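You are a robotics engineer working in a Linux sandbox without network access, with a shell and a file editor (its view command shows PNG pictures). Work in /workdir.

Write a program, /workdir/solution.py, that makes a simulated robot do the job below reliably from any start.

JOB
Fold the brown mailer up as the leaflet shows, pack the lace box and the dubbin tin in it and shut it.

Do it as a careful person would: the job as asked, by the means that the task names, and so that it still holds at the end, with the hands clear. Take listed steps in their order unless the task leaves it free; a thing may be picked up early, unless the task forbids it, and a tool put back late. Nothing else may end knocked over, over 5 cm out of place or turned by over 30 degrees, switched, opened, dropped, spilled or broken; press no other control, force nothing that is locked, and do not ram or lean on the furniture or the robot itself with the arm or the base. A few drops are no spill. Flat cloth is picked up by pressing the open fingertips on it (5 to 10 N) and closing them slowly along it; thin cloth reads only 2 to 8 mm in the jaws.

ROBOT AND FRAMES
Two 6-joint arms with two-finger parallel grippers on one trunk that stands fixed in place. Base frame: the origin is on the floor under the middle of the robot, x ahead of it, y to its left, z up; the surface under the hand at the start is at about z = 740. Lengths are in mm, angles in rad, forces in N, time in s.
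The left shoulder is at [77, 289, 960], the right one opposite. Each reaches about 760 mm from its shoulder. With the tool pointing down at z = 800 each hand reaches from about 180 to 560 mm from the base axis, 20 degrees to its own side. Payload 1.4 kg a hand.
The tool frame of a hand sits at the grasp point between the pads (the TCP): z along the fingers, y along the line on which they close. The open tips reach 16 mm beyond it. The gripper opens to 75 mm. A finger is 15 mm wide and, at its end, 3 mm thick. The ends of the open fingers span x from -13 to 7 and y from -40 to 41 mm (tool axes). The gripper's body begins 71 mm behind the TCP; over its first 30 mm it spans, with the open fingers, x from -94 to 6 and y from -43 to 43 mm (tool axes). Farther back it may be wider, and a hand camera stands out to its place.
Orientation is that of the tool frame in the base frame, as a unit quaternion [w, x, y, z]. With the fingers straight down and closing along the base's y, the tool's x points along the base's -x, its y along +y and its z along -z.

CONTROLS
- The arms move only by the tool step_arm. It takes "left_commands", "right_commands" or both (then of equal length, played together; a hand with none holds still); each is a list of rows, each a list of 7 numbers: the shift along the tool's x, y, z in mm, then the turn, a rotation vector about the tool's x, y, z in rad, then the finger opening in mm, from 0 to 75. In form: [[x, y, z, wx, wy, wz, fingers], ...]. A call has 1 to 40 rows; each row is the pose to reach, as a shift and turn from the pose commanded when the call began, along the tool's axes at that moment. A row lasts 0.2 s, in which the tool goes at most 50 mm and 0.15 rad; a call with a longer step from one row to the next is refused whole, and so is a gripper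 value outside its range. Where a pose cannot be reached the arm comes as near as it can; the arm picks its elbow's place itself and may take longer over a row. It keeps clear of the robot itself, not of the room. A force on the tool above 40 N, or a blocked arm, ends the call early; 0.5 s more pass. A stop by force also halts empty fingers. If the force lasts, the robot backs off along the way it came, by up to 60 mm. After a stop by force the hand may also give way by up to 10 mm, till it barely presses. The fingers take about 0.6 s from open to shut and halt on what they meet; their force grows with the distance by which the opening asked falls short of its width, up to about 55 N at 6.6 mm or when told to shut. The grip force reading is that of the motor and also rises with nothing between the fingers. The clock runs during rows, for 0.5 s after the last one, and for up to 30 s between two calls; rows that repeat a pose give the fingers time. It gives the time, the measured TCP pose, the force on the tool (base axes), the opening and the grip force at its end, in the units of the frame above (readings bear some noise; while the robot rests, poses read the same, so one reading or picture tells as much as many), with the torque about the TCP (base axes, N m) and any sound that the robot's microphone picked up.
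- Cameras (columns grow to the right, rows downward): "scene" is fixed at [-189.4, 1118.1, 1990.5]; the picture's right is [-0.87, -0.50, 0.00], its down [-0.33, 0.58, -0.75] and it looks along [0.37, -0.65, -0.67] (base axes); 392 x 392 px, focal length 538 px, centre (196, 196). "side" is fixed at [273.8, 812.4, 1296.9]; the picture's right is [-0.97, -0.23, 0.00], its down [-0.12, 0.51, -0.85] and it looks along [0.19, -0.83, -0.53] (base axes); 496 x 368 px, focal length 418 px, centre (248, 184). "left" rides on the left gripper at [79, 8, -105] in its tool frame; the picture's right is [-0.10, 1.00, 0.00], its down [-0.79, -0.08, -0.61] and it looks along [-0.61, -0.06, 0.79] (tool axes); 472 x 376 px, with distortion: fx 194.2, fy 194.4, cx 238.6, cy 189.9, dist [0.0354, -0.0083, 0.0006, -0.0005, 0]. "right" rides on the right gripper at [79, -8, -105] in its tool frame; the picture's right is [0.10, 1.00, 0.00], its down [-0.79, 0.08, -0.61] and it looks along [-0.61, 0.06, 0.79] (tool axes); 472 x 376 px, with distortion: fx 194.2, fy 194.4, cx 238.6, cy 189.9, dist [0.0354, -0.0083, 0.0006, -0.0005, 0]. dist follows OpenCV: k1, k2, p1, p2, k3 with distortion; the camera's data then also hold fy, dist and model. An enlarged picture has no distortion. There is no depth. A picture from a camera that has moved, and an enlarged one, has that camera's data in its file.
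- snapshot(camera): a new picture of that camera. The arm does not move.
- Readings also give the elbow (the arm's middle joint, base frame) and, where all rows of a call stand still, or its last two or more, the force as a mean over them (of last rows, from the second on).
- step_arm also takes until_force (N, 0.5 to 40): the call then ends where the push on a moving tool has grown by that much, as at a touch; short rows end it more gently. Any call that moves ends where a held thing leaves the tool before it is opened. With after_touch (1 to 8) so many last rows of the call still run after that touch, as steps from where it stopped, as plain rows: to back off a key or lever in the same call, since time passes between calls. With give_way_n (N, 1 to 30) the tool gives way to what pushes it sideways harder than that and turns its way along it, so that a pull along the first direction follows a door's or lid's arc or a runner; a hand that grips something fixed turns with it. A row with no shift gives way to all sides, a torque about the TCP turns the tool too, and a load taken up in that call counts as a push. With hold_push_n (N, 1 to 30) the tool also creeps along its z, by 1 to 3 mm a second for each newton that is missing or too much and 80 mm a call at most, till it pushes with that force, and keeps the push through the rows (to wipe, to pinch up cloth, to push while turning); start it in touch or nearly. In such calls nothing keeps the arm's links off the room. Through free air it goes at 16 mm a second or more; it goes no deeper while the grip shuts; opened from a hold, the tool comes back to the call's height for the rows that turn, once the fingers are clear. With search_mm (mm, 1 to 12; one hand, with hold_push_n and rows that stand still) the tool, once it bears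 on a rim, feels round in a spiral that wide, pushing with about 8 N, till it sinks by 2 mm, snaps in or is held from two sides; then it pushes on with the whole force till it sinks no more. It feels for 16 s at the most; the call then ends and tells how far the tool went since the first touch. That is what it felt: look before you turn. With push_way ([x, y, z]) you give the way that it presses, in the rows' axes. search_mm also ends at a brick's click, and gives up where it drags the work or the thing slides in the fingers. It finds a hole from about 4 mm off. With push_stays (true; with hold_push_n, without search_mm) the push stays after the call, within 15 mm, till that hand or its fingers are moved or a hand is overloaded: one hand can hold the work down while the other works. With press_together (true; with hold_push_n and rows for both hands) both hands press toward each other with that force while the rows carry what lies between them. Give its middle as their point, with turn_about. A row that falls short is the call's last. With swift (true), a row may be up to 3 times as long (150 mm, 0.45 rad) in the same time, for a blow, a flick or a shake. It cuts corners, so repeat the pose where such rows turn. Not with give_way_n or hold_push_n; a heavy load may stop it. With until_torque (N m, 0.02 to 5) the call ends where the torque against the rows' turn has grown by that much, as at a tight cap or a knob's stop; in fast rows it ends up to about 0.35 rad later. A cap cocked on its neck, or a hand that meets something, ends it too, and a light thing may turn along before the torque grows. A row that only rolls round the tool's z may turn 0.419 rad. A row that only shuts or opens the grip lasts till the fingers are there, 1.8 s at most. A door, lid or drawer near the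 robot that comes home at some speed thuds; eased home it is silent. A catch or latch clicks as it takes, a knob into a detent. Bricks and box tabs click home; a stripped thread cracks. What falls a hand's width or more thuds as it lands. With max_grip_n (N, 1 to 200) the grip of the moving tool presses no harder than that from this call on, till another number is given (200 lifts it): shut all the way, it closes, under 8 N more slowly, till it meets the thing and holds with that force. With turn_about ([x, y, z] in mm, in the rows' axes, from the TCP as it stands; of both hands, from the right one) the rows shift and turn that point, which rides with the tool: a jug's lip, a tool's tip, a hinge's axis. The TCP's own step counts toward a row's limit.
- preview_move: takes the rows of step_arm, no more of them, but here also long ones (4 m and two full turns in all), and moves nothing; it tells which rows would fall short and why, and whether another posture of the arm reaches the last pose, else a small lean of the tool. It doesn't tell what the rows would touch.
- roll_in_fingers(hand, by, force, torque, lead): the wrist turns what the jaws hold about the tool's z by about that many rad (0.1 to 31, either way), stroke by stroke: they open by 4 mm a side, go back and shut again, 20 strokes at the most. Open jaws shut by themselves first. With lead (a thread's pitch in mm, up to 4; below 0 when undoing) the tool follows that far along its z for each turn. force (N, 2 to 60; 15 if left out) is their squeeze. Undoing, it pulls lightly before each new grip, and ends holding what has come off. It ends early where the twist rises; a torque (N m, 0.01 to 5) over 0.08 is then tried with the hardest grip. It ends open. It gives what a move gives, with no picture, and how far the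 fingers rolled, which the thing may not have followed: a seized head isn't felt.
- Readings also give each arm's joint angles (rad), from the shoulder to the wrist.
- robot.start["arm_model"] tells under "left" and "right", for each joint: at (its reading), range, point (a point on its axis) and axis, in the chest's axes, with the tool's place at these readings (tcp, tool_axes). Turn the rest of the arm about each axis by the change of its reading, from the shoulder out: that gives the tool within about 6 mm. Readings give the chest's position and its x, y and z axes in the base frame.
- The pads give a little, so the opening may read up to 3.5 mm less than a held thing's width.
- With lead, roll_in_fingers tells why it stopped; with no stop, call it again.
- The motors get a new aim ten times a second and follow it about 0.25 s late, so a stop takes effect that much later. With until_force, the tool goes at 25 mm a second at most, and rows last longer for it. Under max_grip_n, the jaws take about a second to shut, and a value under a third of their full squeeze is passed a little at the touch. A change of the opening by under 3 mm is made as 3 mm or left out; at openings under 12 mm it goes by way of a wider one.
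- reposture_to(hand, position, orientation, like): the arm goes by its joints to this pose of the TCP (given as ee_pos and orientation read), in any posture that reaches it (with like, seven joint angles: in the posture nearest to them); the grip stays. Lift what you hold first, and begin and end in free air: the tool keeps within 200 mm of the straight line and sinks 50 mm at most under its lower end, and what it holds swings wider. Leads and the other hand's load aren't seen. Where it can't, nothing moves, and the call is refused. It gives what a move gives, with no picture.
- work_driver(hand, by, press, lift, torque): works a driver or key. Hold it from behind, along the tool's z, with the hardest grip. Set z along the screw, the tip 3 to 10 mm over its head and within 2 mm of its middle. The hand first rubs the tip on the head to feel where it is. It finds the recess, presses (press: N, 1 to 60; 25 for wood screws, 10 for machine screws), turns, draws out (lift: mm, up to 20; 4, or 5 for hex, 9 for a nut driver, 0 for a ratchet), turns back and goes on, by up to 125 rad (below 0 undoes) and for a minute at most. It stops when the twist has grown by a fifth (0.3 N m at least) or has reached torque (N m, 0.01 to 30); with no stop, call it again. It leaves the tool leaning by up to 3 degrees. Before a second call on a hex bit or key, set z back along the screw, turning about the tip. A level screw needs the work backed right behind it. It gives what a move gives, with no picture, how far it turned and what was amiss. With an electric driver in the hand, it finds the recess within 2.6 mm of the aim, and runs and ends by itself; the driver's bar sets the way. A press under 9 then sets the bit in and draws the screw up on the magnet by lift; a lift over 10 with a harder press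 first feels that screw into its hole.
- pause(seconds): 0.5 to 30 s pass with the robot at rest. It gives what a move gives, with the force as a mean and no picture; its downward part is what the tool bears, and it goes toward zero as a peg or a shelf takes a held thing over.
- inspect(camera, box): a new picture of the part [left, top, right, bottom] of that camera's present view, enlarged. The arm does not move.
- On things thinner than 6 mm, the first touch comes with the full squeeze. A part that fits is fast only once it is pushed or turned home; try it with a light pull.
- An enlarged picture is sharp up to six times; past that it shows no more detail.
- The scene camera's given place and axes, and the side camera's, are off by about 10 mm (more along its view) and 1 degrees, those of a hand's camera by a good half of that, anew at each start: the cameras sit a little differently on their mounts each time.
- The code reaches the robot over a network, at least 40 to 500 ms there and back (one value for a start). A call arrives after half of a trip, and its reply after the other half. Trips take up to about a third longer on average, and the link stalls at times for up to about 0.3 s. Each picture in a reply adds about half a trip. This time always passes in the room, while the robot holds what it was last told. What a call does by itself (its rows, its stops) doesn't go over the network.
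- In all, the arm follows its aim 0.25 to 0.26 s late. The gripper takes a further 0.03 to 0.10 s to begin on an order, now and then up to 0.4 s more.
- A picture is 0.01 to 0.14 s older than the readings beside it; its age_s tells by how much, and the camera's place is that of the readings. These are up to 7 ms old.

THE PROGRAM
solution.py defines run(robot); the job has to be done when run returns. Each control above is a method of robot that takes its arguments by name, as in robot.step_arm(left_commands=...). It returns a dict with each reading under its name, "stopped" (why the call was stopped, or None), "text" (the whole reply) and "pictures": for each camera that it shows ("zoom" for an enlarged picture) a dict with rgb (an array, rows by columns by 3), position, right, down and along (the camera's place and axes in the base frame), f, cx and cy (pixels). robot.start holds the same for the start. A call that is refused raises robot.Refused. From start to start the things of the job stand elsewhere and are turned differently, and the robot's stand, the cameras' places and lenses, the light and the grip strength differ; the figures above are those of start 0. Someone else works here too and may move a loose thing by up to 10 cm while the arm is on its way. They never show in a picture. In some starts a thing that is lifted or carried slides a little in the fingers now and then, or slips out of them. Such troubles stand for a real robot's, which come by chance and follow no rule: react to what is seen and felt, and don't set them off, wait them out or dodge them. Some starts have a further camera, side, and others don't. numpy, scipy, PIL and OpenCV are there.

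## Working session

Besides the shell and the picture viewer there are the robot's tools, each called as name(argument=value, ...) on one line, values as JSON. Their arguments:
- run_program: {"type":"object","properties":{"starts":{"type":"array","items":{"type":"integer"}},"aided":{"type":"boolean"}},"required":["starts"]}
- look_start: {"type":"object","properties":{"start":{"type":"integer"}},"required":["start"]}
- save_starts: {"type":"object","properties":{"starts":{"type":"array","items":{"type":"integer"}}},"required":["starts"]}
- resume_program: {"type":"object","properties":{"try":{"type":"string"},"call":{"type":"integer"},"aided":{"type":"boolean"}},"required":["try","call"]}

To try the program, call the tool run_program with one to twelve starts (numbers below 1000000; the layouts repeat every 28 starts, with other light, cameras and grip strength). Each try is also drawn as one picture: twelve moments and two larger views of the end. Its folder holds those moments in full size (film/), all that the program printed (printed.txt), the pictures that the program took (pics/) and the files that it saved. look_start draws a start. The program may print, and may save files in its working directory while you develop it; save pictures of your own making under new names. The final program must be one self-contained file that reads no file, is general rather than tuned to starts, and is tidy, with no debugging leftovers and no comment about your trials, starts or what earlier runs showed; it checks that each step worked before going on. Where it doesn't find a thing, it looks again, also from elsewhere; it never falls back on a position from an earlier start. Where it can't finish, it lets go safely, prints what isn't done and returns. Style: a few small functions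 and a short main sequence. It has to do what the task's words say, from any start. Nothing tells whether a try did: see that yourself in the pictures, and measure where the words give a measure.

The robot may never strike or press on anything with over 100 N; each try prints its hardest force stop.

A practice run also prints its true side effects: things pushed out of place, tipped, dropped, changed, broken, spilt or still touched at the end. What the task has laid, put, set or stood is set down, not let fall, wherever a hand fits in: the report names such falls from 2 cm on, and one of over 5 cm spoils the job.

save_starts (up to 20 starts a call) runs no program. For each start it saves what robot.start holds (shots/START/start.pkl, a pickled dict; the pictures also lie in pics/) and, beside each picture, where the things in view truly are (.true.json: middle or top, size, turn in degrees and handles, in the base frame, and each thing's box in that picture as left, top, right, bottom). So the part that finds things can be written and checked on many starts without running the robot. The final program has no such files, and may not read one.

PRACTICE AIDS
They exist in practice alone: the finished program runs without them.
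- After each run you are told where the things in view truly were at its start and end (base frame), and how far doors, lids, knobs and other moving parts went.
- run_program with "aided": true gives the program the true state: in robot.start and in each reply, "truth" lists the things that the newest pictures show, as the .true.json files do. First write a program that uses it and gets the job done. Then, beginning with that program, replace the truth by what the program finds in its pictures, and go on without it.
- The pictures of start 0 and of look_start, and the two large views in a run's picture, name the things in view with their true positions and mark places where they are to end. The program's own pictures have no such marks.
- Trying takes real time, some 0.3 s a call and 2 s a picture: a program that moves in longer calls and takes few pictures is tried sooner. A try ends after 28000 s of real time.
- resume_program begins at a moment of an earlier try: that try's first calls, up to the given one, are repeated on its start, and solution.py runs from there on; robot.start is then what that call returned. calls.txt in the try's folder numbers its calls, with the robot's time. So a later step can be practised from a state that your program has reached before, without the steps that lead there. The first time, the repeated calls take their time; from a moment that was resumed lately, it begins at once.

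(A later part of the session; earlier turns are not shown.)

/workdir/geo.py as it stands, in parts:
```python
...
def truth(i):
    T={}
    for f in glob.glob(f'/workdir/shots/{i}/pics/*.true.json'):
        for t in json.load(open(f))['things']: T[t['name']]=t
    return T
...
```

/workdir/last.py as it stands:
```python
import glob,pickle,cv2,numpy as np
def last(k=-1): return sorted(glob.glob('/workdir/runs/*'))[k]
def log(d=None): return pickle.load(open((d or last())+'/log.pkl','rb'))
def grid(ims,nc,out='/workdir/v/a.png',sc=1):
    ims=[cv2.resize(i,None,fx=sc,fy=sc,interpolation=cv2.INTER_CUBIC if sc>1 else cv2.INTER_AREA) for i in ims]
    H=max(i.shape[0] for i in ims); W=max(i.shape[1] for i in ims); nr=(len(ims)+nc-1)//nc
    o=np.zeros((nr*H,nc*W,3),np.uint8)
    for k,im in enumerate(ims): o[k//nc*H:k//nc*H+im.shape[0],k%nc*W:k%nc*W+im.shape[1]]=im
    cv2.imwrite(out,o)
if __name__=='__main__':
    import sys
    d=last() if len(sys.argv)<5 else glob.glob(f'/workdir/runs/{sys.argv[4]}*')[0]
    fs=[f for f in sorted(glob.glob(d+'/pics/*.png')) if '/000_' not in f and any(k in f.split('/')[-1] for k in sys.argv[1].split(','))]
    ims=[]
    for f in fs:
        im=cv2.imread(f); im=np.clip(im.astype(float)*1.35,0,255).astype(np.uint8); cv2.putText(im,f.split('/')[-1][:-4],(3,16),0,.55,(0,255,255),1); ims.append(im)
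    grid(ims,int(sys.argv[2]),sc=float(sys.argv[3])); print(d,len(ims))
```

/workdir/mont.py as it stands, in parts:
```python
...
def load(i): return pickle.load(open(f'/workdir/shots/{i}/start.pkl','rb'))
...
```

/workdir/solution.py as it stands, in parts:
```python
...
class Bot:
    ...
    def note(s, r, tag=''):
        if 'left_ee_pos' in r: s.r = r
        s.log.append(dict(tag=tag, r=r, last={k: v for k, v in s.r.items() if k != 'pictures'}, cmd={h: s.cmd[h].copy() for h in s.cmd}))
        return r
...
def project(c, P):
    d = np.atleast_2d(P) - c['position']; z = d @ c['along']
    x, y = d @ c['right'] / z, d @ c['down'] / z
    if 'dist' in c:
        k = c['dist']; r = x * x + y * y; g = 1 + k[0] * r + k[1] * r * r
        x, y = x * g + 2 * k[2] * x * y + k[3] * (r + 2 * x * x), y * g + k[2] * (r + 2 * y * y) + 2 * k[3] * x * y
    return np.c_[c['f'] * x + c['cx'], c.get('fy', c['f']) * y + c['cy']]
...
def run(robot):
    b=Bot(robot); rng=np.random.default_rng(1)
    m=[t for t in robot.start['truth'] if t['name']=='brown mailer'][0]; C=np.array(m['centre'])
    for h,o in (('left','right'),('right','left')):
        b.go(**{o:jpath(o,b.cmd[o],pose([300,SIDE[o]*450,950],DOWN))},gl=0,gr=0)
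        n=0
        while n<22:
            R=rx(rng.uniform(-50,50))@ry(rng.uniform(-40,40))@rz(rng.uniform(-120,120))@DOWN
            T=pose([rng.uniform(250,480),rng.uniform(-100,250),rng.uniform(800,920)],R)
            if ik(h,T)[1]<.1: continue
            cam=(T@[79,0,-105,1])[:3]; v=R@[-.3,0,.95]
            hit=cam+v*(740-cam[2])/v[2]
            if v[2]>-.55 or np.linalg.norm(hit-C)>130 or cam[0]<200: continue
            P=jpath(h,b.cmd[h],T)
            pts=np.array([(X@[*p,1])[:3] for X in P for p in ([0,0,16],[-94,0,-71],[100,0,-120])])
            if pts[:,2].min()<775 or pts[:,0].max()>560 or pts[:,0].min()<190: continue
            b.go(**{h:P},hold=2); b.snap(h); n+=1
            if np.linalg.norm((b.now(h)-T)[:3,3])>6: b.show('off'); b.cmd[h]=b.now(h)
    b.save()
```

View /workdir/v/a.png

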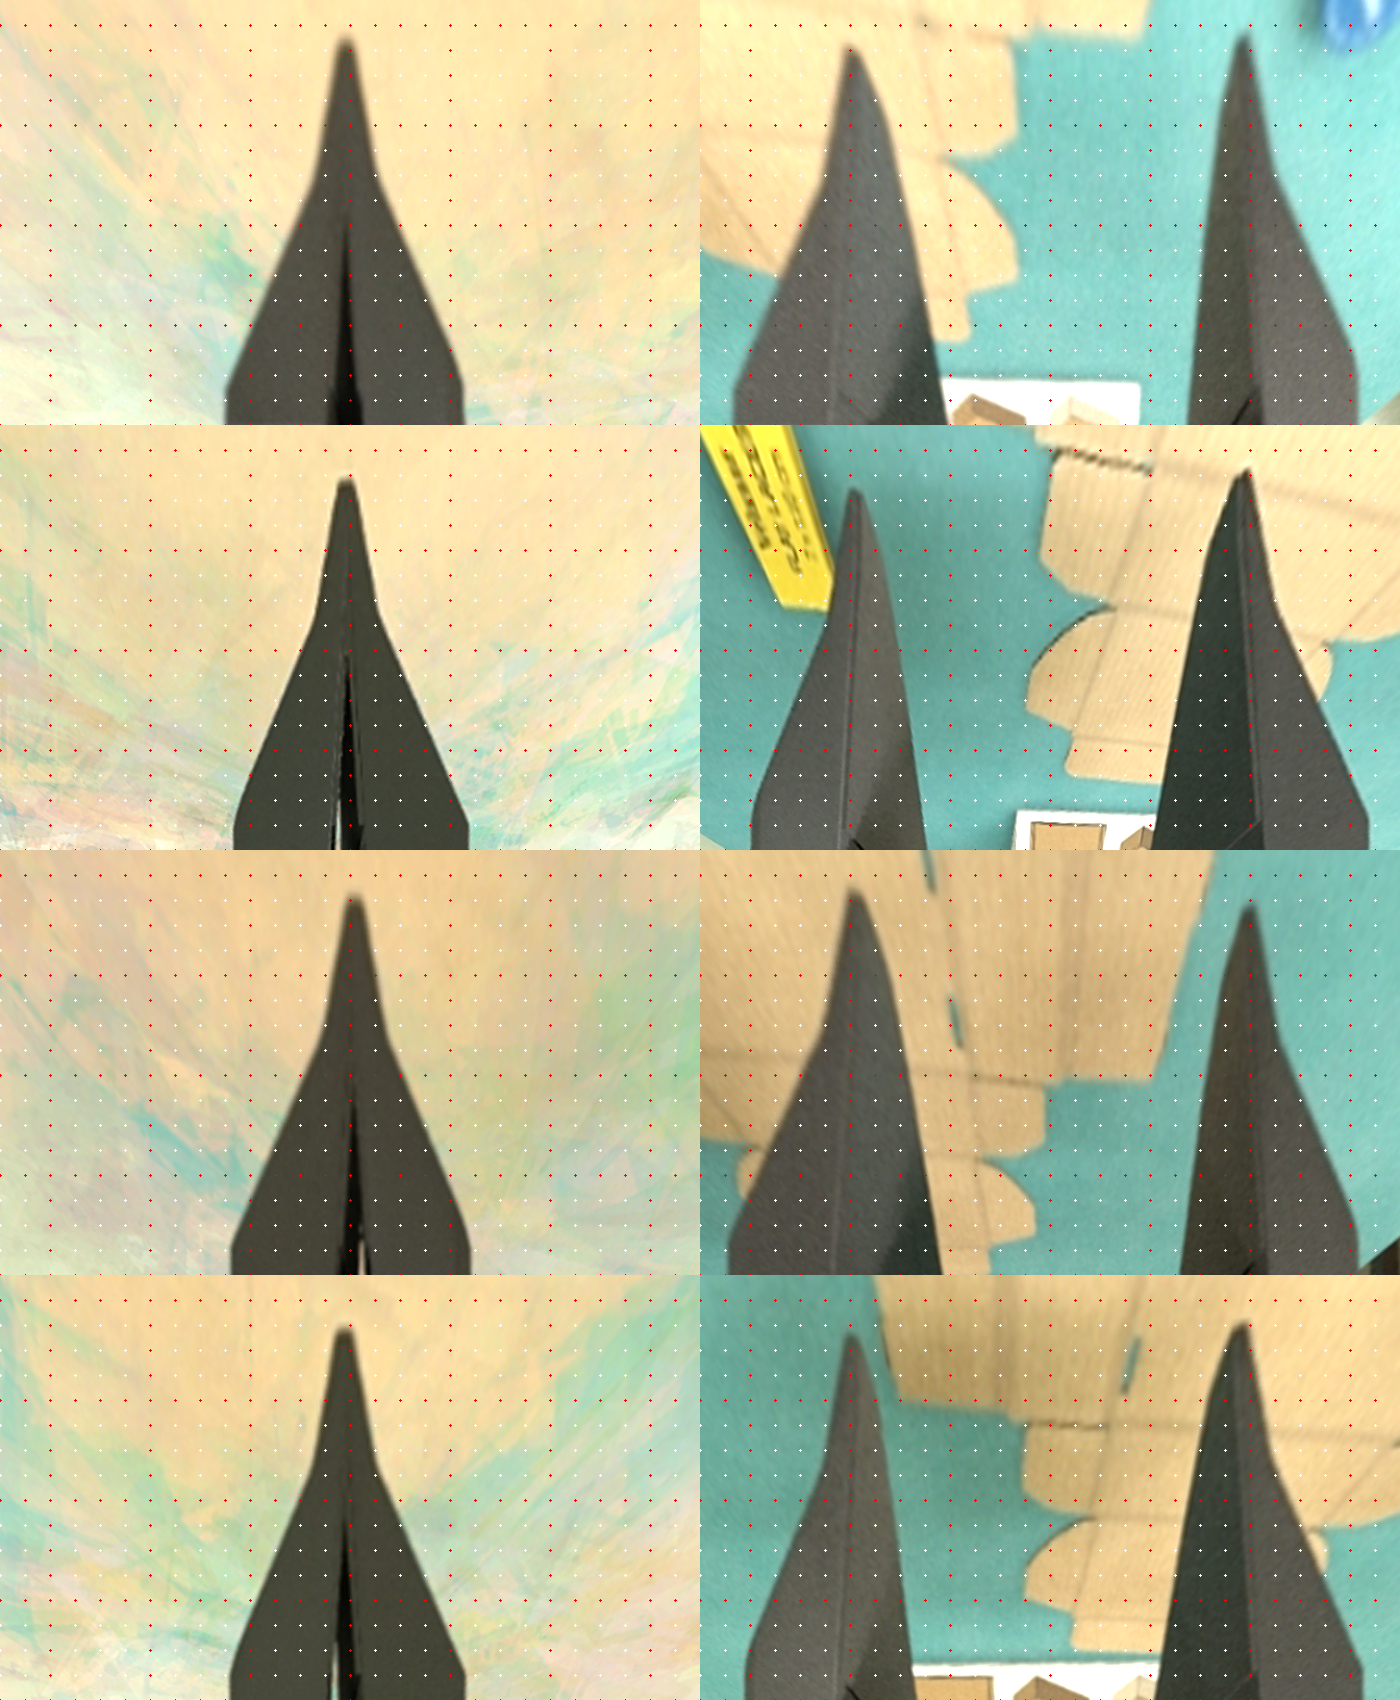

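```bash
cd /workdir; mkdir -p src cache; cat > src/a_geom.py <<'E'
import cv2
import numpy as np
from scipy.ndimage import map_coordinates
from scipy.optimize import least_squares
from scipy.spatial.transform import Rotation

inv, norm = np.linalg.inv, np.linalg.norm


class Failed(Exception):
    """A step that could not be completed."""


# ---------------------------------------------------------------- poses

def pose(p=(0, 0, 0), R=np.eye(3)):
    T = np.eye(4)
    T[:3, :3], T[:3, 3] = R, p
    return T


def rot(v):
    return cv2.Rodrigues(np.array(v, float))[0]


def rotvec(R):
    return Rotation.from_matrix(R).as_rotvec()


def rx(deg):
    return rot([np.radians(deg), 0, 0])


def ry(deg):
    return rot([0, np.radians(deg), 0])


def rz(deg):
    return rot([0, 0, np.radians(deg)])


def apply(T, P):
    return np.asarray(P, float) @ T[:3, :3].T + T[:3, 3]


def twist(x):
    """A small displacement: three shifts in mm and three turns in degrees."""
    return pose(x[:3], rot(np.radians(x[3:6])))


def untwist(T):
    return np.r_[T[:3, 3], np.degrees(rotvec(T[:3, :3]))]


def between(A, B, t):
    return pose(A[:3, 3] + t * (B[:3, 3] - A[:3, 3]), A[:3, :3] @ rot(t * rotvec(A[:3, :3].T @ B[:3, :3])))


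def heading(T):
    return np.degrees(np.arctan2(T[1, 0], T[0, 0]))


def wrap(deg):
    return (deg + 180) % 360 - 180


E
cat > src/b_arm.py <<'E'
# ---------------------------------------------------------------- arms

SIDE = {'left': 1, 'right': -1}
OTHER = {'left': 'right', 'right': 'left'}
Q_LOW = np.array([-2.58, -1.535, .035, -1.535, .035, -2.059])
Q_HIGH = np.array([3.02, 2.059, 3.054, 1.535, 3.106, 2.059])
MASSES = [(1, (0, 0, 132), 1.47), (2, (-54, 0, 121), .98), (3, (-54, 0, 58), .47), (4, (0, 0, 5), .4), (5, (0, 0, 60), .75)]
DOWN = np.diag([-1., 1, -1])
TIP = pose((0, 0, 16))


def joint_axes(s):
    return np.array([(0, 0, -s), (0, 1, 0), (0, 1, 0), (0, 1, 0), (-s, 0, 0), (0, 0, -s)], float)


def links(s, q):
    """The frames of the six links and of the TCP; s is 1 for the left arm and -1 for the right."""
    places = [(60, 300 * s, 960), (20, 0, 0), (0, 0, 264), (-60, 0, 245), (0, 0, 74), (0, 0, 0)]
    T, out = np.eye(4), []
    for p, axis, angle in zip(places, joint_axes(s), q - [0, 0, 0, 0, np.pi / 2, 0]):
        T = T @ pose(p, rot(axis * angle))
        out.append(T)
    return out + [T @ pose((44, 0, 166.6))]


def solve_joints(s, T):
    """The joint angles for a TCP pose, and their margin in rad (negative where it is out of reach)."""
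    R = T[:3, :3]
    w = T[:3, 3] - R @ [44, 0, 166.6] - [60, 300 * s, 960]
    azimuth = np.arctan2(w[1], w[0])
    Z = rot([0, 0, -azimuth])
    w, z = Z @ w, Z @ R[:, 2]
    pitch, yaw = np.arctan2(z[0], z[2]) % (2 * np.pi), np.arcsin(np.clip(z[1], -1, 1))
    r, u, fore = w[0] - 74 * np.sin(pitch) - 20, w[2] - 74 * np.cos(pitch), np.hypot(60, 245)
    c = (r * r + u * u - 264 ** 2 - fore ** 2) / (2 * 264 * fore)
    bend = np.arccos(np.clip(c, -1, 1))
    shoulder = np.arctan2(r, u) - np.arctan2(fore * np.sin(bend), 264 + fore * np.cos(bend))
    elbow = bend + np.arctan2(60, 245)
    M = (rot([0, pitch, 0]) @ rot([-yaw, 0, 0])).T @ Z @ R
    q = np.array([-s * azimuth, shoulder, elbow, pitch - shoulder - elbow, np.pi / 2 + s * yaw, -s * np.arctan2(M[1, 0], M[0, 0])])
    return q, min((q - Q_LOW).min(), (Q_HIGH - q).min(), bend - .3 if c < 1 else .7 - c)


def gravity_torque(s, q):
    L = links(s, q)
    weights = np.array([[*apply(L[k], p), 1] for k, p, _ in MASSES]) * np.array([[m] for *_, m in MASSES])
    beyond = np.cumsum(weights[::-1], 0)[::-1]
    torque = np.zeros(6)
    for j in range(1, 5):
        x, y, _ = beyond[j - 1, :3] - beyond[j - 1, 3] * L[j][:3, 3]
        torque[j] = L[j][:3, :3] @ joint_axes(s)[j] @ [-y, x, 0] * 9.81e-3
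    return torque


class Arm:
    """One arm with its errors: joint zeros (6), camera mount (6), foot (3) and sag (2)."""
    SPREAD = np.array([2.] * 6 + [4, 6, 7, 1.5, 1.5, 2.] + [3, 6, 1.5] + [.02, .2])

    def __init__(self, name, start):
        self.name, self.s, self.errors = name, SIDE[name], np.zeros(17)
        self.given_mount = inv(self.read(start)) @ camera_pose(start['pictures'][name])
        self.command, self.gap = self.read(start), start[name + '_finger_gap']

    def read(self, reply):
        w, x, y, z = reply[self.name + '_orientation']
        return pose(reply[self.name + '_ee_pos'], Rotation.from_quat([x, y, z, w]).as_matrix())

    def joints(self, reply):
        return np.delete(np.array(reply[self.name + '_joint angles'], float), 2)

    def bend(self, q, e):
        give = np.repeat([.05 + e[15], .5 + e[16]], 3)
        return np.radians(e[:6] + give * gravity_torque(self.s, q))

    def true(self, q, e=None):
        """Where the fingertips really are at these joint readings."""
        e = self.errors if e is None else e
        return pose(e[12:15]) @ links(self.s, q + self.bend(q, e))[-1] @ TIP

    def mount(self, e=None):
        """The camera in the fingertip frame."""
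        return inv(TIP) @ self.given_mount @ twist((self.errors if e is None else e)[6:12])

    def solve(self, T):
        """The joint readings that put the fingertips at T, and their margin."""
        q, margin = solve_joints(self.s, pose(-self.errors[12:15]) @ T @ inv(TIP))
        q = q - self.bend(q, self.errors)
        return q, min(margin, (q - Q_LOW).min(), (Q_HIGH - q).min())

    def aim(self, T):
        q, margin = self.solve(T)
        if margin < 0:
            raise Failed(f'the {self.name} hand cannot reach {np.round(T[:3, 3])} {np.round(q, 2)}')
        return links(self.s, q)[-1]

    def target(self):
        return self.true(solve_joints(self.s, self.command)[0])

    def swing(self, A, B):
        """A path from A to B that is straight in the joints."""
        a, b = self.solve(A)[0], self.solve(B)[0]
        return [self.true(a + (b - a) * t) for t in np.linspace(0, 1, int(abs(a - b).max() / .1) + 2)[1:-1]] + [B]


def spaced(A, path, step, turn):
    out = []
    for B in path:
        n = int(max(norm(B[:3, 3] - A[:3, 3]) / step, norm(rotvec(A[:3, :3].T @ B[:3, :3])) / turn) - 1e-6) + 1
        out += [between(A, B, (k + 1) / n) for k in range(n)]
        A = B
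    return out


class Rig:
    """Both arms, moved by the true poses of their fingertips."""

    def __init__(self, robot):
        self.robot, self.reply = robot, robot.start
        self.arms = {h: Arm(h, robot.start) for h in SIDE}

    def at(self, h):
        return self.arms[h].true(self.arms[h].joints(self.reply))

    def force(self, h):
        return np.array(self.reply[h + '_contact_force'])

    def move(self, paths, gaps=None, step=30, turn=.12, rest=0, **options):
        """Plays paths (hand: pose or list of poses) together; returns why the robot stopped, if it did."""
        rows = {}
        for h in {**paths, **(gaps or {})}:
            arm, path = self.arms[h], paths.get(h)
            arm.gap = (gaps or {}).get(h, arm.gap)
            path = [] if path is None else spaced(arm.target(), path if isinstance(path, list) else [path], step, turn)
            rows[h] = [arm.aim(T) for T in path] or [arm.command]
        n = max(map(len, rows.values())) + rest
        for k in range(0, n, 40):
            if self.play({h: (r + r[-1:] * n)[k:min(n, k + 40)] for h, r in rows.items()}, options):
                return self.reply['stopped']

    def play(self, rows, options):
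        commands = {}
        for h, path in rows.items():
            steps = [inv(self.arms[h].command) @ T for T in path]
            commands[h + '_commands'] = [np.r_[T[:3, 3], rotvec(T[:3, :3]), self.arms[h].gap].tolist() for T in steps]
        self.reply = self.robot.step_arm(**commands, **options)
        for h, path in rows.items():
            self.arms[h].command = self.arms[h].read(self.reply) if self.reply['stopped'] else path[-1]
        return self.reply['stopped']

    def look(self, camera):
        """A new picture; that of a hand's camera carries the arm's joint readings."""
        picture = self.robot.snapshot(camera=camera)['pictures'][camera]
        if camera in SIDE:
            picture.update(hand=camera, joints=self.arms[camera].joints(self.reply))
        return picture

    def eye(self, picture, e=None):
        """Where the camera of this picture really was."""
        if 'hand' not in picture:
            return camera_pose(picture)
        arm = self.arms[picture['hand']]
        return arm.true(picture['joints'], e) @ arm.mount(e)


E
cat > src/c_vis.py <<'E'
# ---------------------------------------------------------------- the flat blank and the cameras

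TABLE, CARD = 740., 3.
HALF = np.array([
    (0, -111), (7, -113.5), (10.5, -121.7), (95, -121.7), (95, -120), (125, -118), (150, -103.5), (150, -66), (146, -62),
    (98, -62), (98, -60.3), (161.5, -60.3), (161.5, -56.8), (229, -53.8), (229, -43), (232, -42), (232, -22), (229, -21),
    (229, 21), (232, 22), (232, 42), (229, 43), (229, 53.8), (161.5, 56.8), (161.5, 60.3), (98, 60.3), (98, 62), (146, 62),
    (150, 66), (150, 103.5), (125, 118), (95, 120), (88, 123), (101, 128.5), (113, 137.5), (128, 153.5), (141, 173),
    (141, 212), (88, 229), (87.5, 236.4), (82, 236.4), (82, 275), (80, 283), (76, 289), (70, 292.5), (63, 293.5), (0, 293.5)])
OUTLINE = np.vstack([HALF, (HALF * [-1, 1])[-2:0:-1]])


def camera_pose(c):
    return pose(c['position'], Rotation.from_matrix(np.c_[c['right'], c['down'], c['along']]).as_matrix())


def pixels(c, P):
    """Projects points given in the camera's frame."""
    z = np.maximum(P[..., 2], 1.)
    x, y = P[..., 0] / z, P[..., 1] / z
    if 'dist' in c:
        k, r = c['dist'], np.minimum(x * x + y * y, 3.)
        g = 1 + k[0] * r + k[1] * r * r
        x, y = x * g + 2 * k[2] * x * y + k[3] * (r + 2 * x * x), y * g + k[2] * (r + 2 * y * y) + 2 * k[3] * x * y
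    return np.stack([c['f'] * x + c['cx'] - .5, c.get('fy', c['f']) * y + c['cy'] - .5], -1)


def sample(image, u):
    return map_coordinates(image, [u[..., 1], u[..., 0]], order=1, cval=np.nan)


def shades(c):
    """How brown (above 0) or teal (below 0) each pixel is, and its red level."""
    if 'shades' not in c:
        rgb = cv2.GaussianBlur(c['rgb'].astype(np.float32), (0, 0), .6)
        c['shades'] = (rgb[..., 0] - rgb[..., 1]) / (rgb.sum(2) + 20), rgb[..., 0]
    return c['shades']


def rim(polygon, step=4.):
    """Points along the longer edges of a polygon, with their outward normals."""
    P, N = [], []
    for a, b in zip(polygon, np.roll(polygon, -1, 0)):
        length = norm(b - a)
        if length >= 8:
            n = int(length / step)
            P += [[*(a + (b - a) * (k + .5) / n), 0] for k in range(n)]
            N += [[(b - a)[1] / length, (a - b)[0] / length, 0]] * n
    return np.array(P), np.array(N)


def across(c, X, P, along, out, reach):
    """Short pixel lines across a model's edge: their middles, directions, offsets and points."""
    u = pixels(c, apply(X, P))
    t = pixels(c, apply(X, P + along)) - u
    n = np.c_[t[:, 1], -t[:, 0]] / (norm(t, axis=1)[:, None] + 1e-9)
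    n *= np.sign(((pixels(c, apply(X, P + out)) - u) * n).sum(1))[:, None]
    s = np.arange(-reach - 4, reach + 4.1, .5)
    return u, n, s[8:-8], u[:, None] + n[:, None] * s[None, :, None]


def peak(d, s):
    """The offset and height of the top of each row of d."""
    d = np.nan_to_num(d)
    i, k = np.arange(len(d)), np.clip(d.argmax(1), 1, d.shape[1] - 2)
    a, b, c = d[i, k - 1], d[i, k], d[i, k + 1]
    return s[k] + .25 * np.clip((a - c) / np.minimum(a - 2 * b + c, -1e-6), -1, 1), b


def card_edges(c, X, P, N, reach):
    """Where the picture turns from card to table across these edge points."""
    u, n, s, lines = across(c, X, P, np.cross([0, 0, 1], N), N, reach)
    hue, red = (sample(m, lines) for m in shades(c))
    drop = np.where((hue[:, 2:-14] > .02) & (hue[:, 16:] < -.05), 1 - red[:, 9:-7] / red[:, 7:-9], 0)
    offset, height = peak(drop, s)
    ok = (height > .08) & (apply(X, P)[:, 2] > 20)
    return P[ok], (u + n * offset[:, None])[ok], n[ok]


def edge_misses(c, X, edges):
    P, found, n = edges
    return ((pixels(c, apply(X, P)) - found) * n).sum(1)


def fit_outline(c, X, reaches=(26, 20, 14, 10, 6, 4, 3, 2)):
    """Refines X, the flat blank in the camera's frame; also gives the weight matrix of its error."""
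    P, N = rim(OUTLINE)
    P, N = (v[(abs(abs(P[:, 1]) - 61) > 2) | (abs(P[:, 0]) > 150)] for v in (P, N))
    for reach in reaches:
        edges = card_edges(c, X, P, N, reach)
        if len(edges[0]) < 70:
            return None
        hold = np.repeat([reach * .1 if reach > 5 else .02, .05], 3)
        fit = least_squares(lambda x: np.r_[edge_misses(c, twist(x) @ X, edges), x * hold], np.zeros(6), loss='cauchy', f_scale=reach / 5)
        X = twist(fit.x) @ X
    if np.median(abs(fit.fun[:-6])) > .5:
        return None
    spread = inv(fit.jac.T @ fit.jac) * 1.5 ** 2 + np.diag([.6, .6, .6, .15, .15, .15]) ** 2
    return X, np.linalg.cholesky(inv(spread)).T


def finger_edges(arm, pictures):
    """The outline of the open fingers in the hand's pictures, which ties the camera to the fingertips."""
    c = pictures[0]
    green = cv2.GaussianBlur(np.mean([p['rgb'][..., 1] for p in pictures], 0), (0, 0), .6)
    z = np.r_[np.arange(-24., -3, 2), np.arange(-62., -31, 2)]
    side = np.c_[0 * z + 6, 37.5 + np.interp(z, [-68, -27, 0], [24.4, 7.4, 3.1]), z]
    slope = np.c_[0 * z, np.where(z > -27, -.16, -.41), 0 * z + 1]
    P = np.vstack([side, [(6, 39.2, .3)] * 6])
    along = np.vstack([slope, [(0, 1, 0)] * 6])
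    out = np.array([(0, 1, 0)] * len(z) + [(0, 0, 1)] * 6)
    P, along, out = (np.vstack([v, v * [1, -1, 1]]) for v in (P, along, out))
    X = inv(arm.mount())
    for reach in (24, 16, 10, 5, 3):
        u, n, s, lines = across(c, X, P, along, out, reach)
        g = sample(green, lines)
        offset, height = peak((g[:, 10:-6] - g[:, 6:-10]) / g[:, 6:-10], s)
        ok = (height > .1) & ((out[:, 2] == 0) | (reach < 12))
        edges = P[ok], (u + n * offset[:, None])[ok], n[ok]
        fit = least_squares(lambda x: np.r_[edge_misses(c, twist(x) @ X, edges), x * np.repeat([.1, .5], 3)], np.zeros(6), loss='cauchy', f_scale=reach / 5)
        X = twist(fit.x) @ X
    return edges


def on_table(x):
    """The mailer's frame from its place and heading: x to its right, y to its back, z up from the top of its floor."""
    return pose((x[0], x[1], TABLE + CARD), rz(x[2]))


def calibrate(rig, views, M):
    """Fits both arms' errors and the blank's place to views (picture, blank in the camera, weight)."""
    own = {h: [v[0] for v in views if v[0]['hand'] == h] for h in SIDE}
    fingers = {h: finger_edges(rig.arms[h], own[h]) for h in SIDE}

    def misses(x):
        e = {'left': x[3:20], 'right': x[20:]}
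        out = [W @ untwist(inv(rig.eye(c, e[c['hand']])) @ on_table(x) @ inv(X)) for c, X, W in views]
        for h, arm in rig.arms.items():
            out += [e[h] / Arm.SPREAD, edge_misses(own[h][0], inv(arm.mount(e[h])), fingers[h])]
        return np.concatenate(out)

    fit = least_squares(misses, np.r_[M[:2, 3], heading(M), np.zeros(34)], loss='soft_l1', f_scale=1.5, ftol=1e-4)
    rig.arms['left'].errors, rig.arms['right'].errors = fit.x[3:20], fit.x[20:]
    return on_table(fit.x), np.sqrt((fit.fun[:6 * len(views)].reshape(-1, 6) ** 2).mean(1))


def hand(h, p, lean=0., tip=0., roll=0.):
    """A fingertip pose, written for the right hand (the left is its mirror image) with x to the right and y ahead.
    At rest the fingers point down and the camera faces the robot. roll swings the camera to the hand's own side,
    then lean points the fingers at the middle and tip points them away from the robot."""
    s = -SIDE[h]
    return pose((s * p[0], p[1], p[2]), rx(tip) @ ry(s * lean) @ rz(s * roll + 90) @ DOWN)


E
cat > src/dev.py <<'E'
import pickle, os, time
np.set_printoptions(precision=1, suppress=True, linewidth=200)
LOG = []
class Spy:
    def __init__(s, robot): s.robot = robot; s.start = robot.start; s.Refused = robot.Refused; s.truth = {}; s.n = 0
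    def __getattr__(s, name):
        def f(**kw):
            r = getattr(s.robot, name)(**kw); s.n += 1
            if r.get('truth'): s.fresh = {t['name'].replace('brown mailer ', ''): t for t in r['truth']}; s.truth.update(s.fresh)
            if r.get('stopped') and 'until_force' not in kw: print('STOP', s.n, r['stopped'])
            for l in r['text'].split('\n'):
                if any(k in l for k in ('sound', 'short', 'heard')): print('  #', s.n, l[:230])
            LOG.append(dict(n=s.n, name=name, r={k: v for k, v in r.items() if k != 'text'}))
            return r
        return f
def short(n): return ''.join(w[0] for w in n.split())
def angles(rig):
    T = rig.robot.fresh; m = T.get('brown mailer', {})
    return f"M{m.get('centre')},{m.get('yaw')},t{m.get('tilt')} " + ' '.join(f"{short(n)}={t['now']:.0f}" for n, t in sorted(T.items(), key=lambda v: short(v[0])) if 'now' in t and abs(t['now']) > .5)
def show(rig, tag='', M=None, hands=SIDE):
    I = inv(M) if M is not None else np.eye(4); o = []
    for h in hands:
        T = rig.at(h); C = rig.arms[h].target()
        o.append(f"{h[0]} p{(I@T)[:3,3]} e{I[:3,:3]@(T-C)[:3,3]} F{I[:3,:3]@rig.force(h)} g{rig.reply[h+'_finger_gap']}")
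    print(f"{tag} #{rig.robot.n}", ' | '.join(o))
def zoom(rig, cam, P, rad):
    c = rig.robot.start['pictures'][cam] if cam in rig.robot.start['pictures'] else FIXED[cam]
    u = pixels(c, apply(inv(camera_pose(c)), P)); w = rad * c['f'] / norm(P - c['position']); H, W = c['rgb'].shape[:2]
    box = [int(np.clip(v, 0, m)) for v, m in zip([u[0] - w * W / H, u[1] - w, u[0] + w * W / H, u[1] + w], (W, H, W, H))]
    return rig.robot.inspect(camera=cam, box=box)['pictures']['zoom']
def peek(rig, M, tag='', cam='side', rad=150, at=(0, 0, 40)):
    zoom(rig, cam, apply(M, at), rad); print(tag, f'#{rig.robot.n}', angles(rig))
def true_M(robot):
    m = [t for t in robot.start['truth'] if t['name'] == 'brown mailer'][0]
    return on_table([*m['centre'][:2], m['yaw']])
def save(rig, **kw):
    pickle.dump(dict(log=LOG, arms={h: dict(vars(a)) for h, a in rig.arms.items()}, **kw), open('log.pkl', 'wb'))
E
cat > src/x1.py <<'E'
VIEWS = [((110, -40, 130), 0, 0, 0), ((60, 10, 90), 35, 0, 0), ((30, -30, 90), 45, 0, 70), ((60, -20, 110), 10, 25, 100), ((40, -60, 100), 0, 35, 40),
         ((90, 30, 110), 20, -20, 20), ((110, 20, 90), 20, 0, -50), ((0, 20, 70), 25, -10, 40)]
def run(robot):
    rig = Rig(Spy(robot)); M = true_M(robot); F = on_table([*M[:2, 3], -90]); views = []
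    for h in SIDE:
        o = OTHER[h]; rig.move({o: rig.arms[o].swing(rig.at(o), pose([300, SIDE[o] * 400, 930], DOWN))})
        for v in VIEWS:
            T = F @ hand(h, *v)
            if rig.arms[h].solve(T)[1] < .08: print('skip', h, v); continue
            rig.move({h: rig.arms[h].swing(rig.arms[h].target(), T)}, rest=2, step=40)
            c = rig.look(h); r = fit_outline(c, inv(rig.eye(c)) @ M)
            if r: views.append((c, *r))
            else: print('no fit', h, v)
    t = time.time(); M, res = calibrate(rig, views, M); print(time.time() - t, M[:3, 3], heading(M), res)
    for h in SIDE: print(rig.arms[h].errors)
    rig.move({'right': F @ hand('right', (150, -50, 100))})
    for h, x in (('right', 40), ('left', 40)):
        rig.move({h: M @ hand(h, (x, -20, 20), 20, 0, 0)}, {h: 0}, rest=2); show(rig, '', M)
        for z in (4, 2, 0, -2, -4, -6, -10):
            rig.move({h: M @ hand(h, (x, -20, z), 20, 0, 0)}, rest=3); show(rig, z, M, [h])
            if z in (4, -4, -10):
                c = rig.look(h); r = fit_outline(c, inv(rig.eye(c)) @ M, (6, 4, 3, 2))
                if r: print('   seen', (inv(r[0]) @ inv(rig.arms[h].mount()))[:3, 3])
        rig.move({h: [M @ hand(h, (x, -20, 20), 20, 0, 0), M @ hand(h, (150, -20, 80), 20, 0, 0)]})
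    save(rig, M=M); print(os.getcwd(), os.path.exists('/workdir/cache'))
E
cat > b.sh <<'E'
#!/bin/bash
cd /workdir; cat src/[a-w]_*.py src/dev.py $(for a in "$@"; do echo src/$a.py; done) > solution.py; python3 -m py_compile solution.py
E
chmod +x b.sh; ./b.sh x1
```

```text
(no output)
```

run_program(starts=[0], aided=true)

```text
start 0: the program ran to its end; ended at 86 s after 53 calls; force stops 0; side effects: none; picture: runs/007_start0/film.png
truly, at the start (base frame, mm): brown mailer middle [411.0, -49.0, 741.0], turned -98.0 degrees; lace box middle [647.0, -268.0, 748.0], turned -96.0 degrees; brown mailer inside top [415.0, -50.0, 743.0], turned -98.0 degrees; dubbin tin middle [428.0, 370.0, 749.0], turned 167.0 degrees; brown mailer left front ear middle [340.0, 84.0, 741.0], turned to -0.0 degrees (shut 90.0, open 0.0); brown mailer left wall top middle [435.0, 114.0, 741.0], turned to 0.0 degrees (shut 90.0, open 0.0); brown mailer left outer wall middle [430.0, 80.0, 741.0], turned to -0.0 degrees (shut 90.0, open 0.0); brown mailer left inner wall middle [440.0, 148.0, 741.0], turned to 0.0 degrees (shut 90.0, open 0.0); brown mailer front wall middle [322.0, -36.0, 741.0], turned to 0.0 degrees (shut 90.0, open 0.0); brown mailer left back ear middle [517.0, 58.0, 741.0], turned to 0.0 degrees (shut 90.0, open 0.0); brown mailer back wall middle [501.0, -62.0, 741.0], turned to -0.0 degrees (shut 90.0, open 0.0); brown mailer right front ear middle [305.0, -156.0, 741.0], turned to -0.0 degrees (shut 90.0, open 0.0); brown mailer right inner wall middle [382.0, -246.0, 741.0], turned to 0.0 degrees (shut 90.0, open 0.0); brown mailer left lid wing middle [605.0, 34.0, 741.0], turned to 0.0 degrees (shut 90.0, open 0.0); brown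 mailer right outer wall middle [392.0, -178.0, 741.0], turned to -0.0 degrees (shut 90.0, open 0.0); brown mailer right wall top middle [387.0, -212.0, 741.0], turned to 0.0 degrees (shut 90.0, open 0.0)
truly, at the end (base frame, mm): brown mailer middle [411.0, -49.0, 741.0], turned -98.0 degrees; lace box middle [647.0, -268.0, 748.0], turned -96.0 degrees; brown mailer inside top [415.0, -50.0, 743.0], turned -98.0 degrees; dubbin tin middle [428.0, 370.0, 749.0], turned 167.0 degrees; brown mailer left wall top middle [435.0, 114.0, 742.0], turned to -0.0 degrees (shut 90.0, open 0.0); brown mailer right wall top middle [387.0, -212.0, 741.0], turned to -0.0 degrees (shut 90.0, open 0.0); brown mailer left outer wall middle [430.0, 80.0, 742.0], turned to 0.0 degrees (shut 90.0, open 0.0); brown mailer right outer wall middle [392.0, -178.0, 741.0], turned to -0.0 degrees (shut 90.0, open 0.0); brown mailer right inner wall middle [382.0, -246.0, 741.0], turned to 0.0 degrees (shut 90.0, open 0.0); brown mailer left inner wall middle [440.0, 148.0, 742.0], turned to -0.0 degrees (shut 90.0, open 0.0); brown mailer right front ear middle [305.0, -156.0, 742.0], turned to 0.0 degrees (shut 90.0, open 0.0); brown mailer left front ear middle [340.0, 84.0, 742.0], turned to 0.0 degrees (shut 90.0, open 0.0); brown mailer left back ear middle [517.0, 58.0, 742.0], turned to 0.0 degrees (shut 90.0, open 0.0); brown mailer right back ear middle [482.0, -182.0, 741.0], turned to 0.0 degrees (shut 90.0, open 0.0); brown mailer front wall middle [322.0, -36.0, 742.0], turned to 0.0 degrees (shut 90.0, open 0.0); brown mailer back wall middle [501.0, -62.0, 741.0], turned to -0.0 degrees (shut 90.0, open 0.0)
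truly, parts that move: brown mailer left front ear turns from 90 (shut) to 0 (open) degrees: -0 at the start, -0 to -0 on the way, 0 at the end; brown mailer left wall top turns from 90 (shut) to 0 (open) degrees: 0 at the start, 0 to 0 on the way, -0 at the end; brown mailer left outer wall turns from 90 (shut) to 0 (open) degrees: -0 at the start, -0 to -0 on the way, 0 at the end; brown mailer left inner wall turns from 90 (shut) to 0 (open) degrees: 0 at the start, 0 to 0 on the way, -0 at the end; brown mailer front wall turns from 90 (shut) to 0 (open) degrees: 0 at the start, 0 to 0 on the way, 0 at the end; brown mailer left back ear turns from 90 (shut) to 0 (open) degrees: 0 at the start, 0 to 0 on the way, 0 at the end; brown mailer back wall turns from 90 (shut) to 0 (open) degrees: -0 at the start, -0 to -0 on the way, -0 at the end; brown mailer right front ear turns from 90 (shut) to 0 (open) degrees: -0 at the start, -0 to -0 on the way, 0 at the end
skip left ((90, 30, 110), 20, -20, 20)
skip left ((0, 20, 70), 25, -10, 40)
skip right ((90, 30, 110), 20, -20, 20)
2.918208599090576 [411.7 -38.8 743. ] -97.09583780647263 [1.  0.9 0.4 0.9 1.3 0.9 0.6 0.4 0.6 0.4 0.9 0.6 0.8]
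[-1.7 -1.1  1.3  0.1  0.7 -3.1  4.1  0.9 11.   1.1 -0.6 -0.2  0.5 -3.  -0.8 -0.   0.2]
[ 0.9 -0.9  0.1 -1.8 -0.2  0.2  2.1 -0.5 -6.8 -0.3 -0.3 -0.6 -0.5  3.  -0.5 -0.   0.1]
 #30 l p[-424.9 -173.9  185.7] e[ 1.6  1.3 -1.3] F[ 0.5  0.9 -1.3] g75.0 | r p[ 40.7 -19.3  20.3] e[0.8 0.6 0.3] F[0.1 0.2 0. ] g0.0
4 #31 r p[ 40.7 -19.4   4.8] e[0.8 0.5 0.8] F[-0.7  1.1  1.6] g0.0
   seen [ 42.6 -18.6   5.1]
2 #33 r p[ 40.4 -18.8   3. ] e[0.5 1.1 1. ] F[0.1 0.  0.4] g0.0
0 #34 r p[ 41.1 -20.    0.4] e[ 1.2 -0.1  0.4] F[-0.1 -0.   1.2] g0.0
-2 #35 r p[ 41.  -19.6   0.4] e[1.1 0.3 2.4] F[ 1.  -0.6  5.4] g0.0
-4 #36 r p[ 40.3 -20.1   0. ] e[ 0.4 -0.2  4. ] F[1.6 1.1 6.2] g0.0
   seen [ 42.5 -18.6   0.8]
-6 #38 r p[ 40.5 -20.5  -1.1] e[ 0.6 -0.6  4.9] F[ 4.   0.8 11.5] g0.0
-10 #39 r p[ 40.5 -20.7  -1.1] e[ 0.6 -0.8  8.9] F[ 6.8  1.1 18.6] g0.0
   seen [ 42.5 -18.6   0.8]
 #42 l p[-40.7 -19.6  20.9] e[-0.6  0.5  0.9] F[-1.9 -1.1  0.2] g0.0 | r p[151.8 -20.2  78.3] e[ 1.9 -0.3 -1.7] F[ 0.3  1.5 -0.6] g0.0
4 #43 l p[-40.8 -20.    4.6] e[-0.7  0.1  0.6] F[-0.6 -0.2  0.5] g0.0
   seen [-41.8 -19.5   5. ]
2 #45 l p[-40.5 -19.5   3.3] e[-0.5  0.6  1.3] F[0.4 0.8 0.4] g0.0
0 #46 l p[-40.6 -19.6   1.2] e[-0.5  0.5  1.2] F[-0.2  0.5  1.9] g0.0
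-2 #47 l p[-40.4 -20.5   0.5] e[-0.4 -0.4  2.6] F[-1.4 -0.4  2.9] g0.0
-4 #48 l p[-39.7 -21.2  -0.3] e[ 0.3 -1.1  3.7] F[-1.8 -1.   6.6] g0.0
   seen [-42.  -19.6   0.8]
-6 #50 l p[-39.1 -21.1  -0.5] e[ 0.9 -1.   5.5] F[-1.7 -0.8  8.4] g0.0
-10 #51 l p[-38.8 -20.9  -0.4] e[ 1.3 -0.8  9.6] F[-4.2 -0.7 13.6] g0.0
   seen [-41.9 -19.8   0.9]
/workdir/runs/007_start0 True
```

```bash
cd /workdir; cat $(ls -d runs/* | tail -1)/printed.txt | head -14
```

```text
skip left ((90, 30, 110), 20, -20, 20)
skip left ((0, 20, 70), 25, -10, 40)
skip right ((90, 30, 110), 20, -20, 20)
2.918208599090576 [411.7 -38.8 743. ] -97.09583780647263 [1.  0.9 0.4 0.9 1.3 0.9 0.6 0.4 0.6 0.4 0.9 0.6 0.8]
[-1.7 -1.1  1.3  0.1  0.7 -3.1  4.1  0.9 11.   1.1 -0.6 -0.2  0.5 -3.  -0.8 -0.   0.2]
[ 0.9 -0.9  0.1 -1.8 -0.2  0.2  2.1 -0.5 -6.8 -0.3 -0.3 -0.6 -0.5  3.  -0.5 -0.   0.1]
 #30 l p[-424.9 -173.9  185.7] e[ 1.6  1.3 -1.3] F[ 0.5  0.9 -1.3] g75.0 | r p[ 40.7 -19.3  20.3] e[0.8 0.6 0.3] F[0.1 0.2 0. ] g0.0
4 #31 r p[ 40.7 -19.4   4.8] e[0.8 0.5 0.8] F[-0.7  1.1  1.6] g0.0
   seen [ 42.6 -18.6   5.1]
2 #33 r p[ 40.4 -18.8   3. ] e[0.5 1.1 1. ] F[0.1 0.  0.4] g0.0
0 #34 r p[ 41.1 -20.    0.4] e[ 1.2 -0.1  0.4] F[-0.1 -0.   1.2] g0.0
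-2 #35 r p[ 41.  -19.6   0.4] e[1.1 0.3 2.4] F[ 1.  -0.6  5.4] g0.0
-4 #36 r p[ 40.3 -20.1   0. ] e[ 0.4 -0.2  4. ] F[1.6 1.1 6.2] g0.0
   seen [ 42.5 -18.6   0.8]
```

```bash
cd /workdir
cat >> src/dev.py <<'E'
import signal, hashlib, traceback
def _dog(*a): raise RuntimeError('watchdog')
def key(robot): return hashlib.md5(repr([robot.start['left_ee_pos'], robot.start['right_ee_pos'], robot.start['pictures']['scene']['position']]).encode()).hexdigest()[:8]
FIXED = {}
def run(robot):
    try: signal.signal(signal.SIGVTALRM, _dog); signal.setitimer(signal.ITIMER_VIRTUAL, 900)
    except Exception as e: print('no watchdog', e)
    G = {}
    try: main(Spy(robot), G)
    except Exception: print(traceback.format_exc()[-700:])
    if 'rig' in G: save(G['rig'], M=G.get('M'))
def checkpoint(rig, name, **kw):
    pickle.dump(dict(arms=rig.arms, fixed={c: rig.robot.start['pictures'].get(c, FIXED.get(c)) for c in ('scene', 'side')}, **kw), open(f'/workdir/cache/{name}.pkl', 'wb')) if False else None
    pickle.dump(dict(arms={h: vars(a) for h, a in rig.arms.items()}, reply={k: v for k, v in rig.reply.items()}, fixed={c: rig.robot.start['pictures'].get(c, FIXED.get(c)) for c in ('scene', 'side')}, **kw), open(f'ck_{name}.pkl', 'wb'))
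    print('CK', name, rig.robot.n)
def restore(robot, path):
    d = pickle.load(open(path, 'rb')); rig = Rig.__new__(Rig); rig.robot = robot; rig.reply = d['reply']; rig.arms = {}
    for h in SIDE: rig.arms[h] = Arm.__new__(Arm); vars(rig.arms[h]).update(d['arms'][h])
    FIXED.update(d['fixed']); return rig, d
VIEWS = [((110, -40, 130), 0, 0, 0), ((60, 10, 90), 35, 0, 0), ((30, -30, 90), 45, 0, 70), ((60, -20, 110), 10, 25, 100), ((40, -60, 100), 0, 35, 40),
         ((90, 0, 80), 20, -15, 20), ((110, 20, 90), 20, 0, -50), ((20, 0, 70), 25, -5, 40)]
def quick(robot, G):
    rig = G['rig'] = Rig(robot); f = f'/workdir/cache/{key(robot)}.pkl'
    if os.path.exists(f):
        M, e = pickle.load(open(f, 'rb'))
        for h in SIDE: rig.arms[h].errors = e[h]
    else:
        M = true_M(robot); F = on_table([*M[:2, 3], -90]); views = []
        for h in SIDE:
            o = OTHER[h]; rig.move({o: rig.arms[o].swing(rig.at(o), pose([300, SIDE[o] * 400, 930], DOWN))})
            for v in VIEWS:
                T = F @ hand(h, *v)
                if rig.arms[h].solve(T)[1] < .08: continue
                rig.move({h: rig.arms[h].swing(rig.arms[h].target(), T)}, rest=2, step=40)
                c = rig.look(h); r = fit_outline(c, inv(rig.eye(c)) @ M)
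                if r: views.append((c, *r))
        M, res = calibrate(rig, views, M); print(M[:3, 3], heading(M), res)
        pickle.dump((M, {h: a.errors for h, a in rig.arms.items()}), open(f, 'wb'))
    G['M'] = M
    rig.move({h: rig.arms[h].swing(rig.arms[h].target(), M @ hand(h, (150, -30, 130), 15)) for h in SIDE}, {h: 0 for h in SIDE})
    return rig, M
E
cat > src/x2.py <<'E'
def arc(x0, L, a, w=0):
    a = np.radians(a); return x0 + L * np.cos(a) - w * np.sin(a), -1.5 + L * np.sin(a) + w * np.cos(a)
def main(robot, G):
    rig, M = quick(robot, G); h, o = 'left', 'right'
    H = lambda p, *a: M @ hand(h, p, *a)
    rig.move({o: [M @ hand(o, (0, -20, 20), 25), M @ hand(o, (0, -20, -7), 25)]}); 
    def lift(x0, L, y, lean=15):
        rig.move({h: [H((x0 + L + 9, y, 40), lean), H((x0 + L + 9, y, -3.5), lean)]}, rest=1); show(rig, 'down', M)
        rig.move({h: H((x0 + L - 3, y, -3.5), lean)}, step=4, rest=1); show(rig, 'push', M, [h])
        for a in (15, 45):
            rig.move({h: [H((arc(x0, L - 3, b)[0], y, arc(x0, L - 3, b)[1] - 2), lean) for b in np.arange(a - (10 if a == 15 else 25), a + 1, 5)]}, step=8); show(rig, a, M, [h]); peek(rig, M, '', at=(-130, -30, 20), rad=110)
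    def bend(x0, r, y, a0, a1, lean=15):
        P = lambda b, w=-4: H((arc(x0, r, b, w)[0], y, arc(x0, r, b, w)[1]), lean + max(0, b - 90) * .0)
        rig.move({h: [P(b) for b in np.arange(a0, a1 + 1, 5)]}, step=15, rest=1); show(rig, f'bend {a1}', M, [h]); peek(rig, M, '   held', at=(-100, -30, 20), rad=110)
        rig.move({h: [P(b) for b in np.arange(a1, a0 - 1, -5)]}, step=15, rest=3); peek(rig, M, '   free', at=(-100, -30, 20), rad=110)
    lift(95, 55, -85)
    for a0, a1 in ((45, 90), (45, 130), (45, 160)): bend(95, 42, -85, a0, a1)
    rig.robot.pause(seconds=20); peek(rig, M, 'later')
    rig.move({h: [H((140, -85, 70), 15), H((240, 0, 70), 15)]})
    lift(98.3, 130.7, 0)
    x, z = arc(98.3, 127, 45)
    rig.move({h: [H((x - 25, 0, z + 5), 15)]}, step=8); peek(rig, M)
    rig.move({h: [H((x + 40, 0, z - 30), 15), H((260, 0, 30), 15)]}, step=15); peek(rig, M)
E
./b.sh x2
```

```text
(no output)
```

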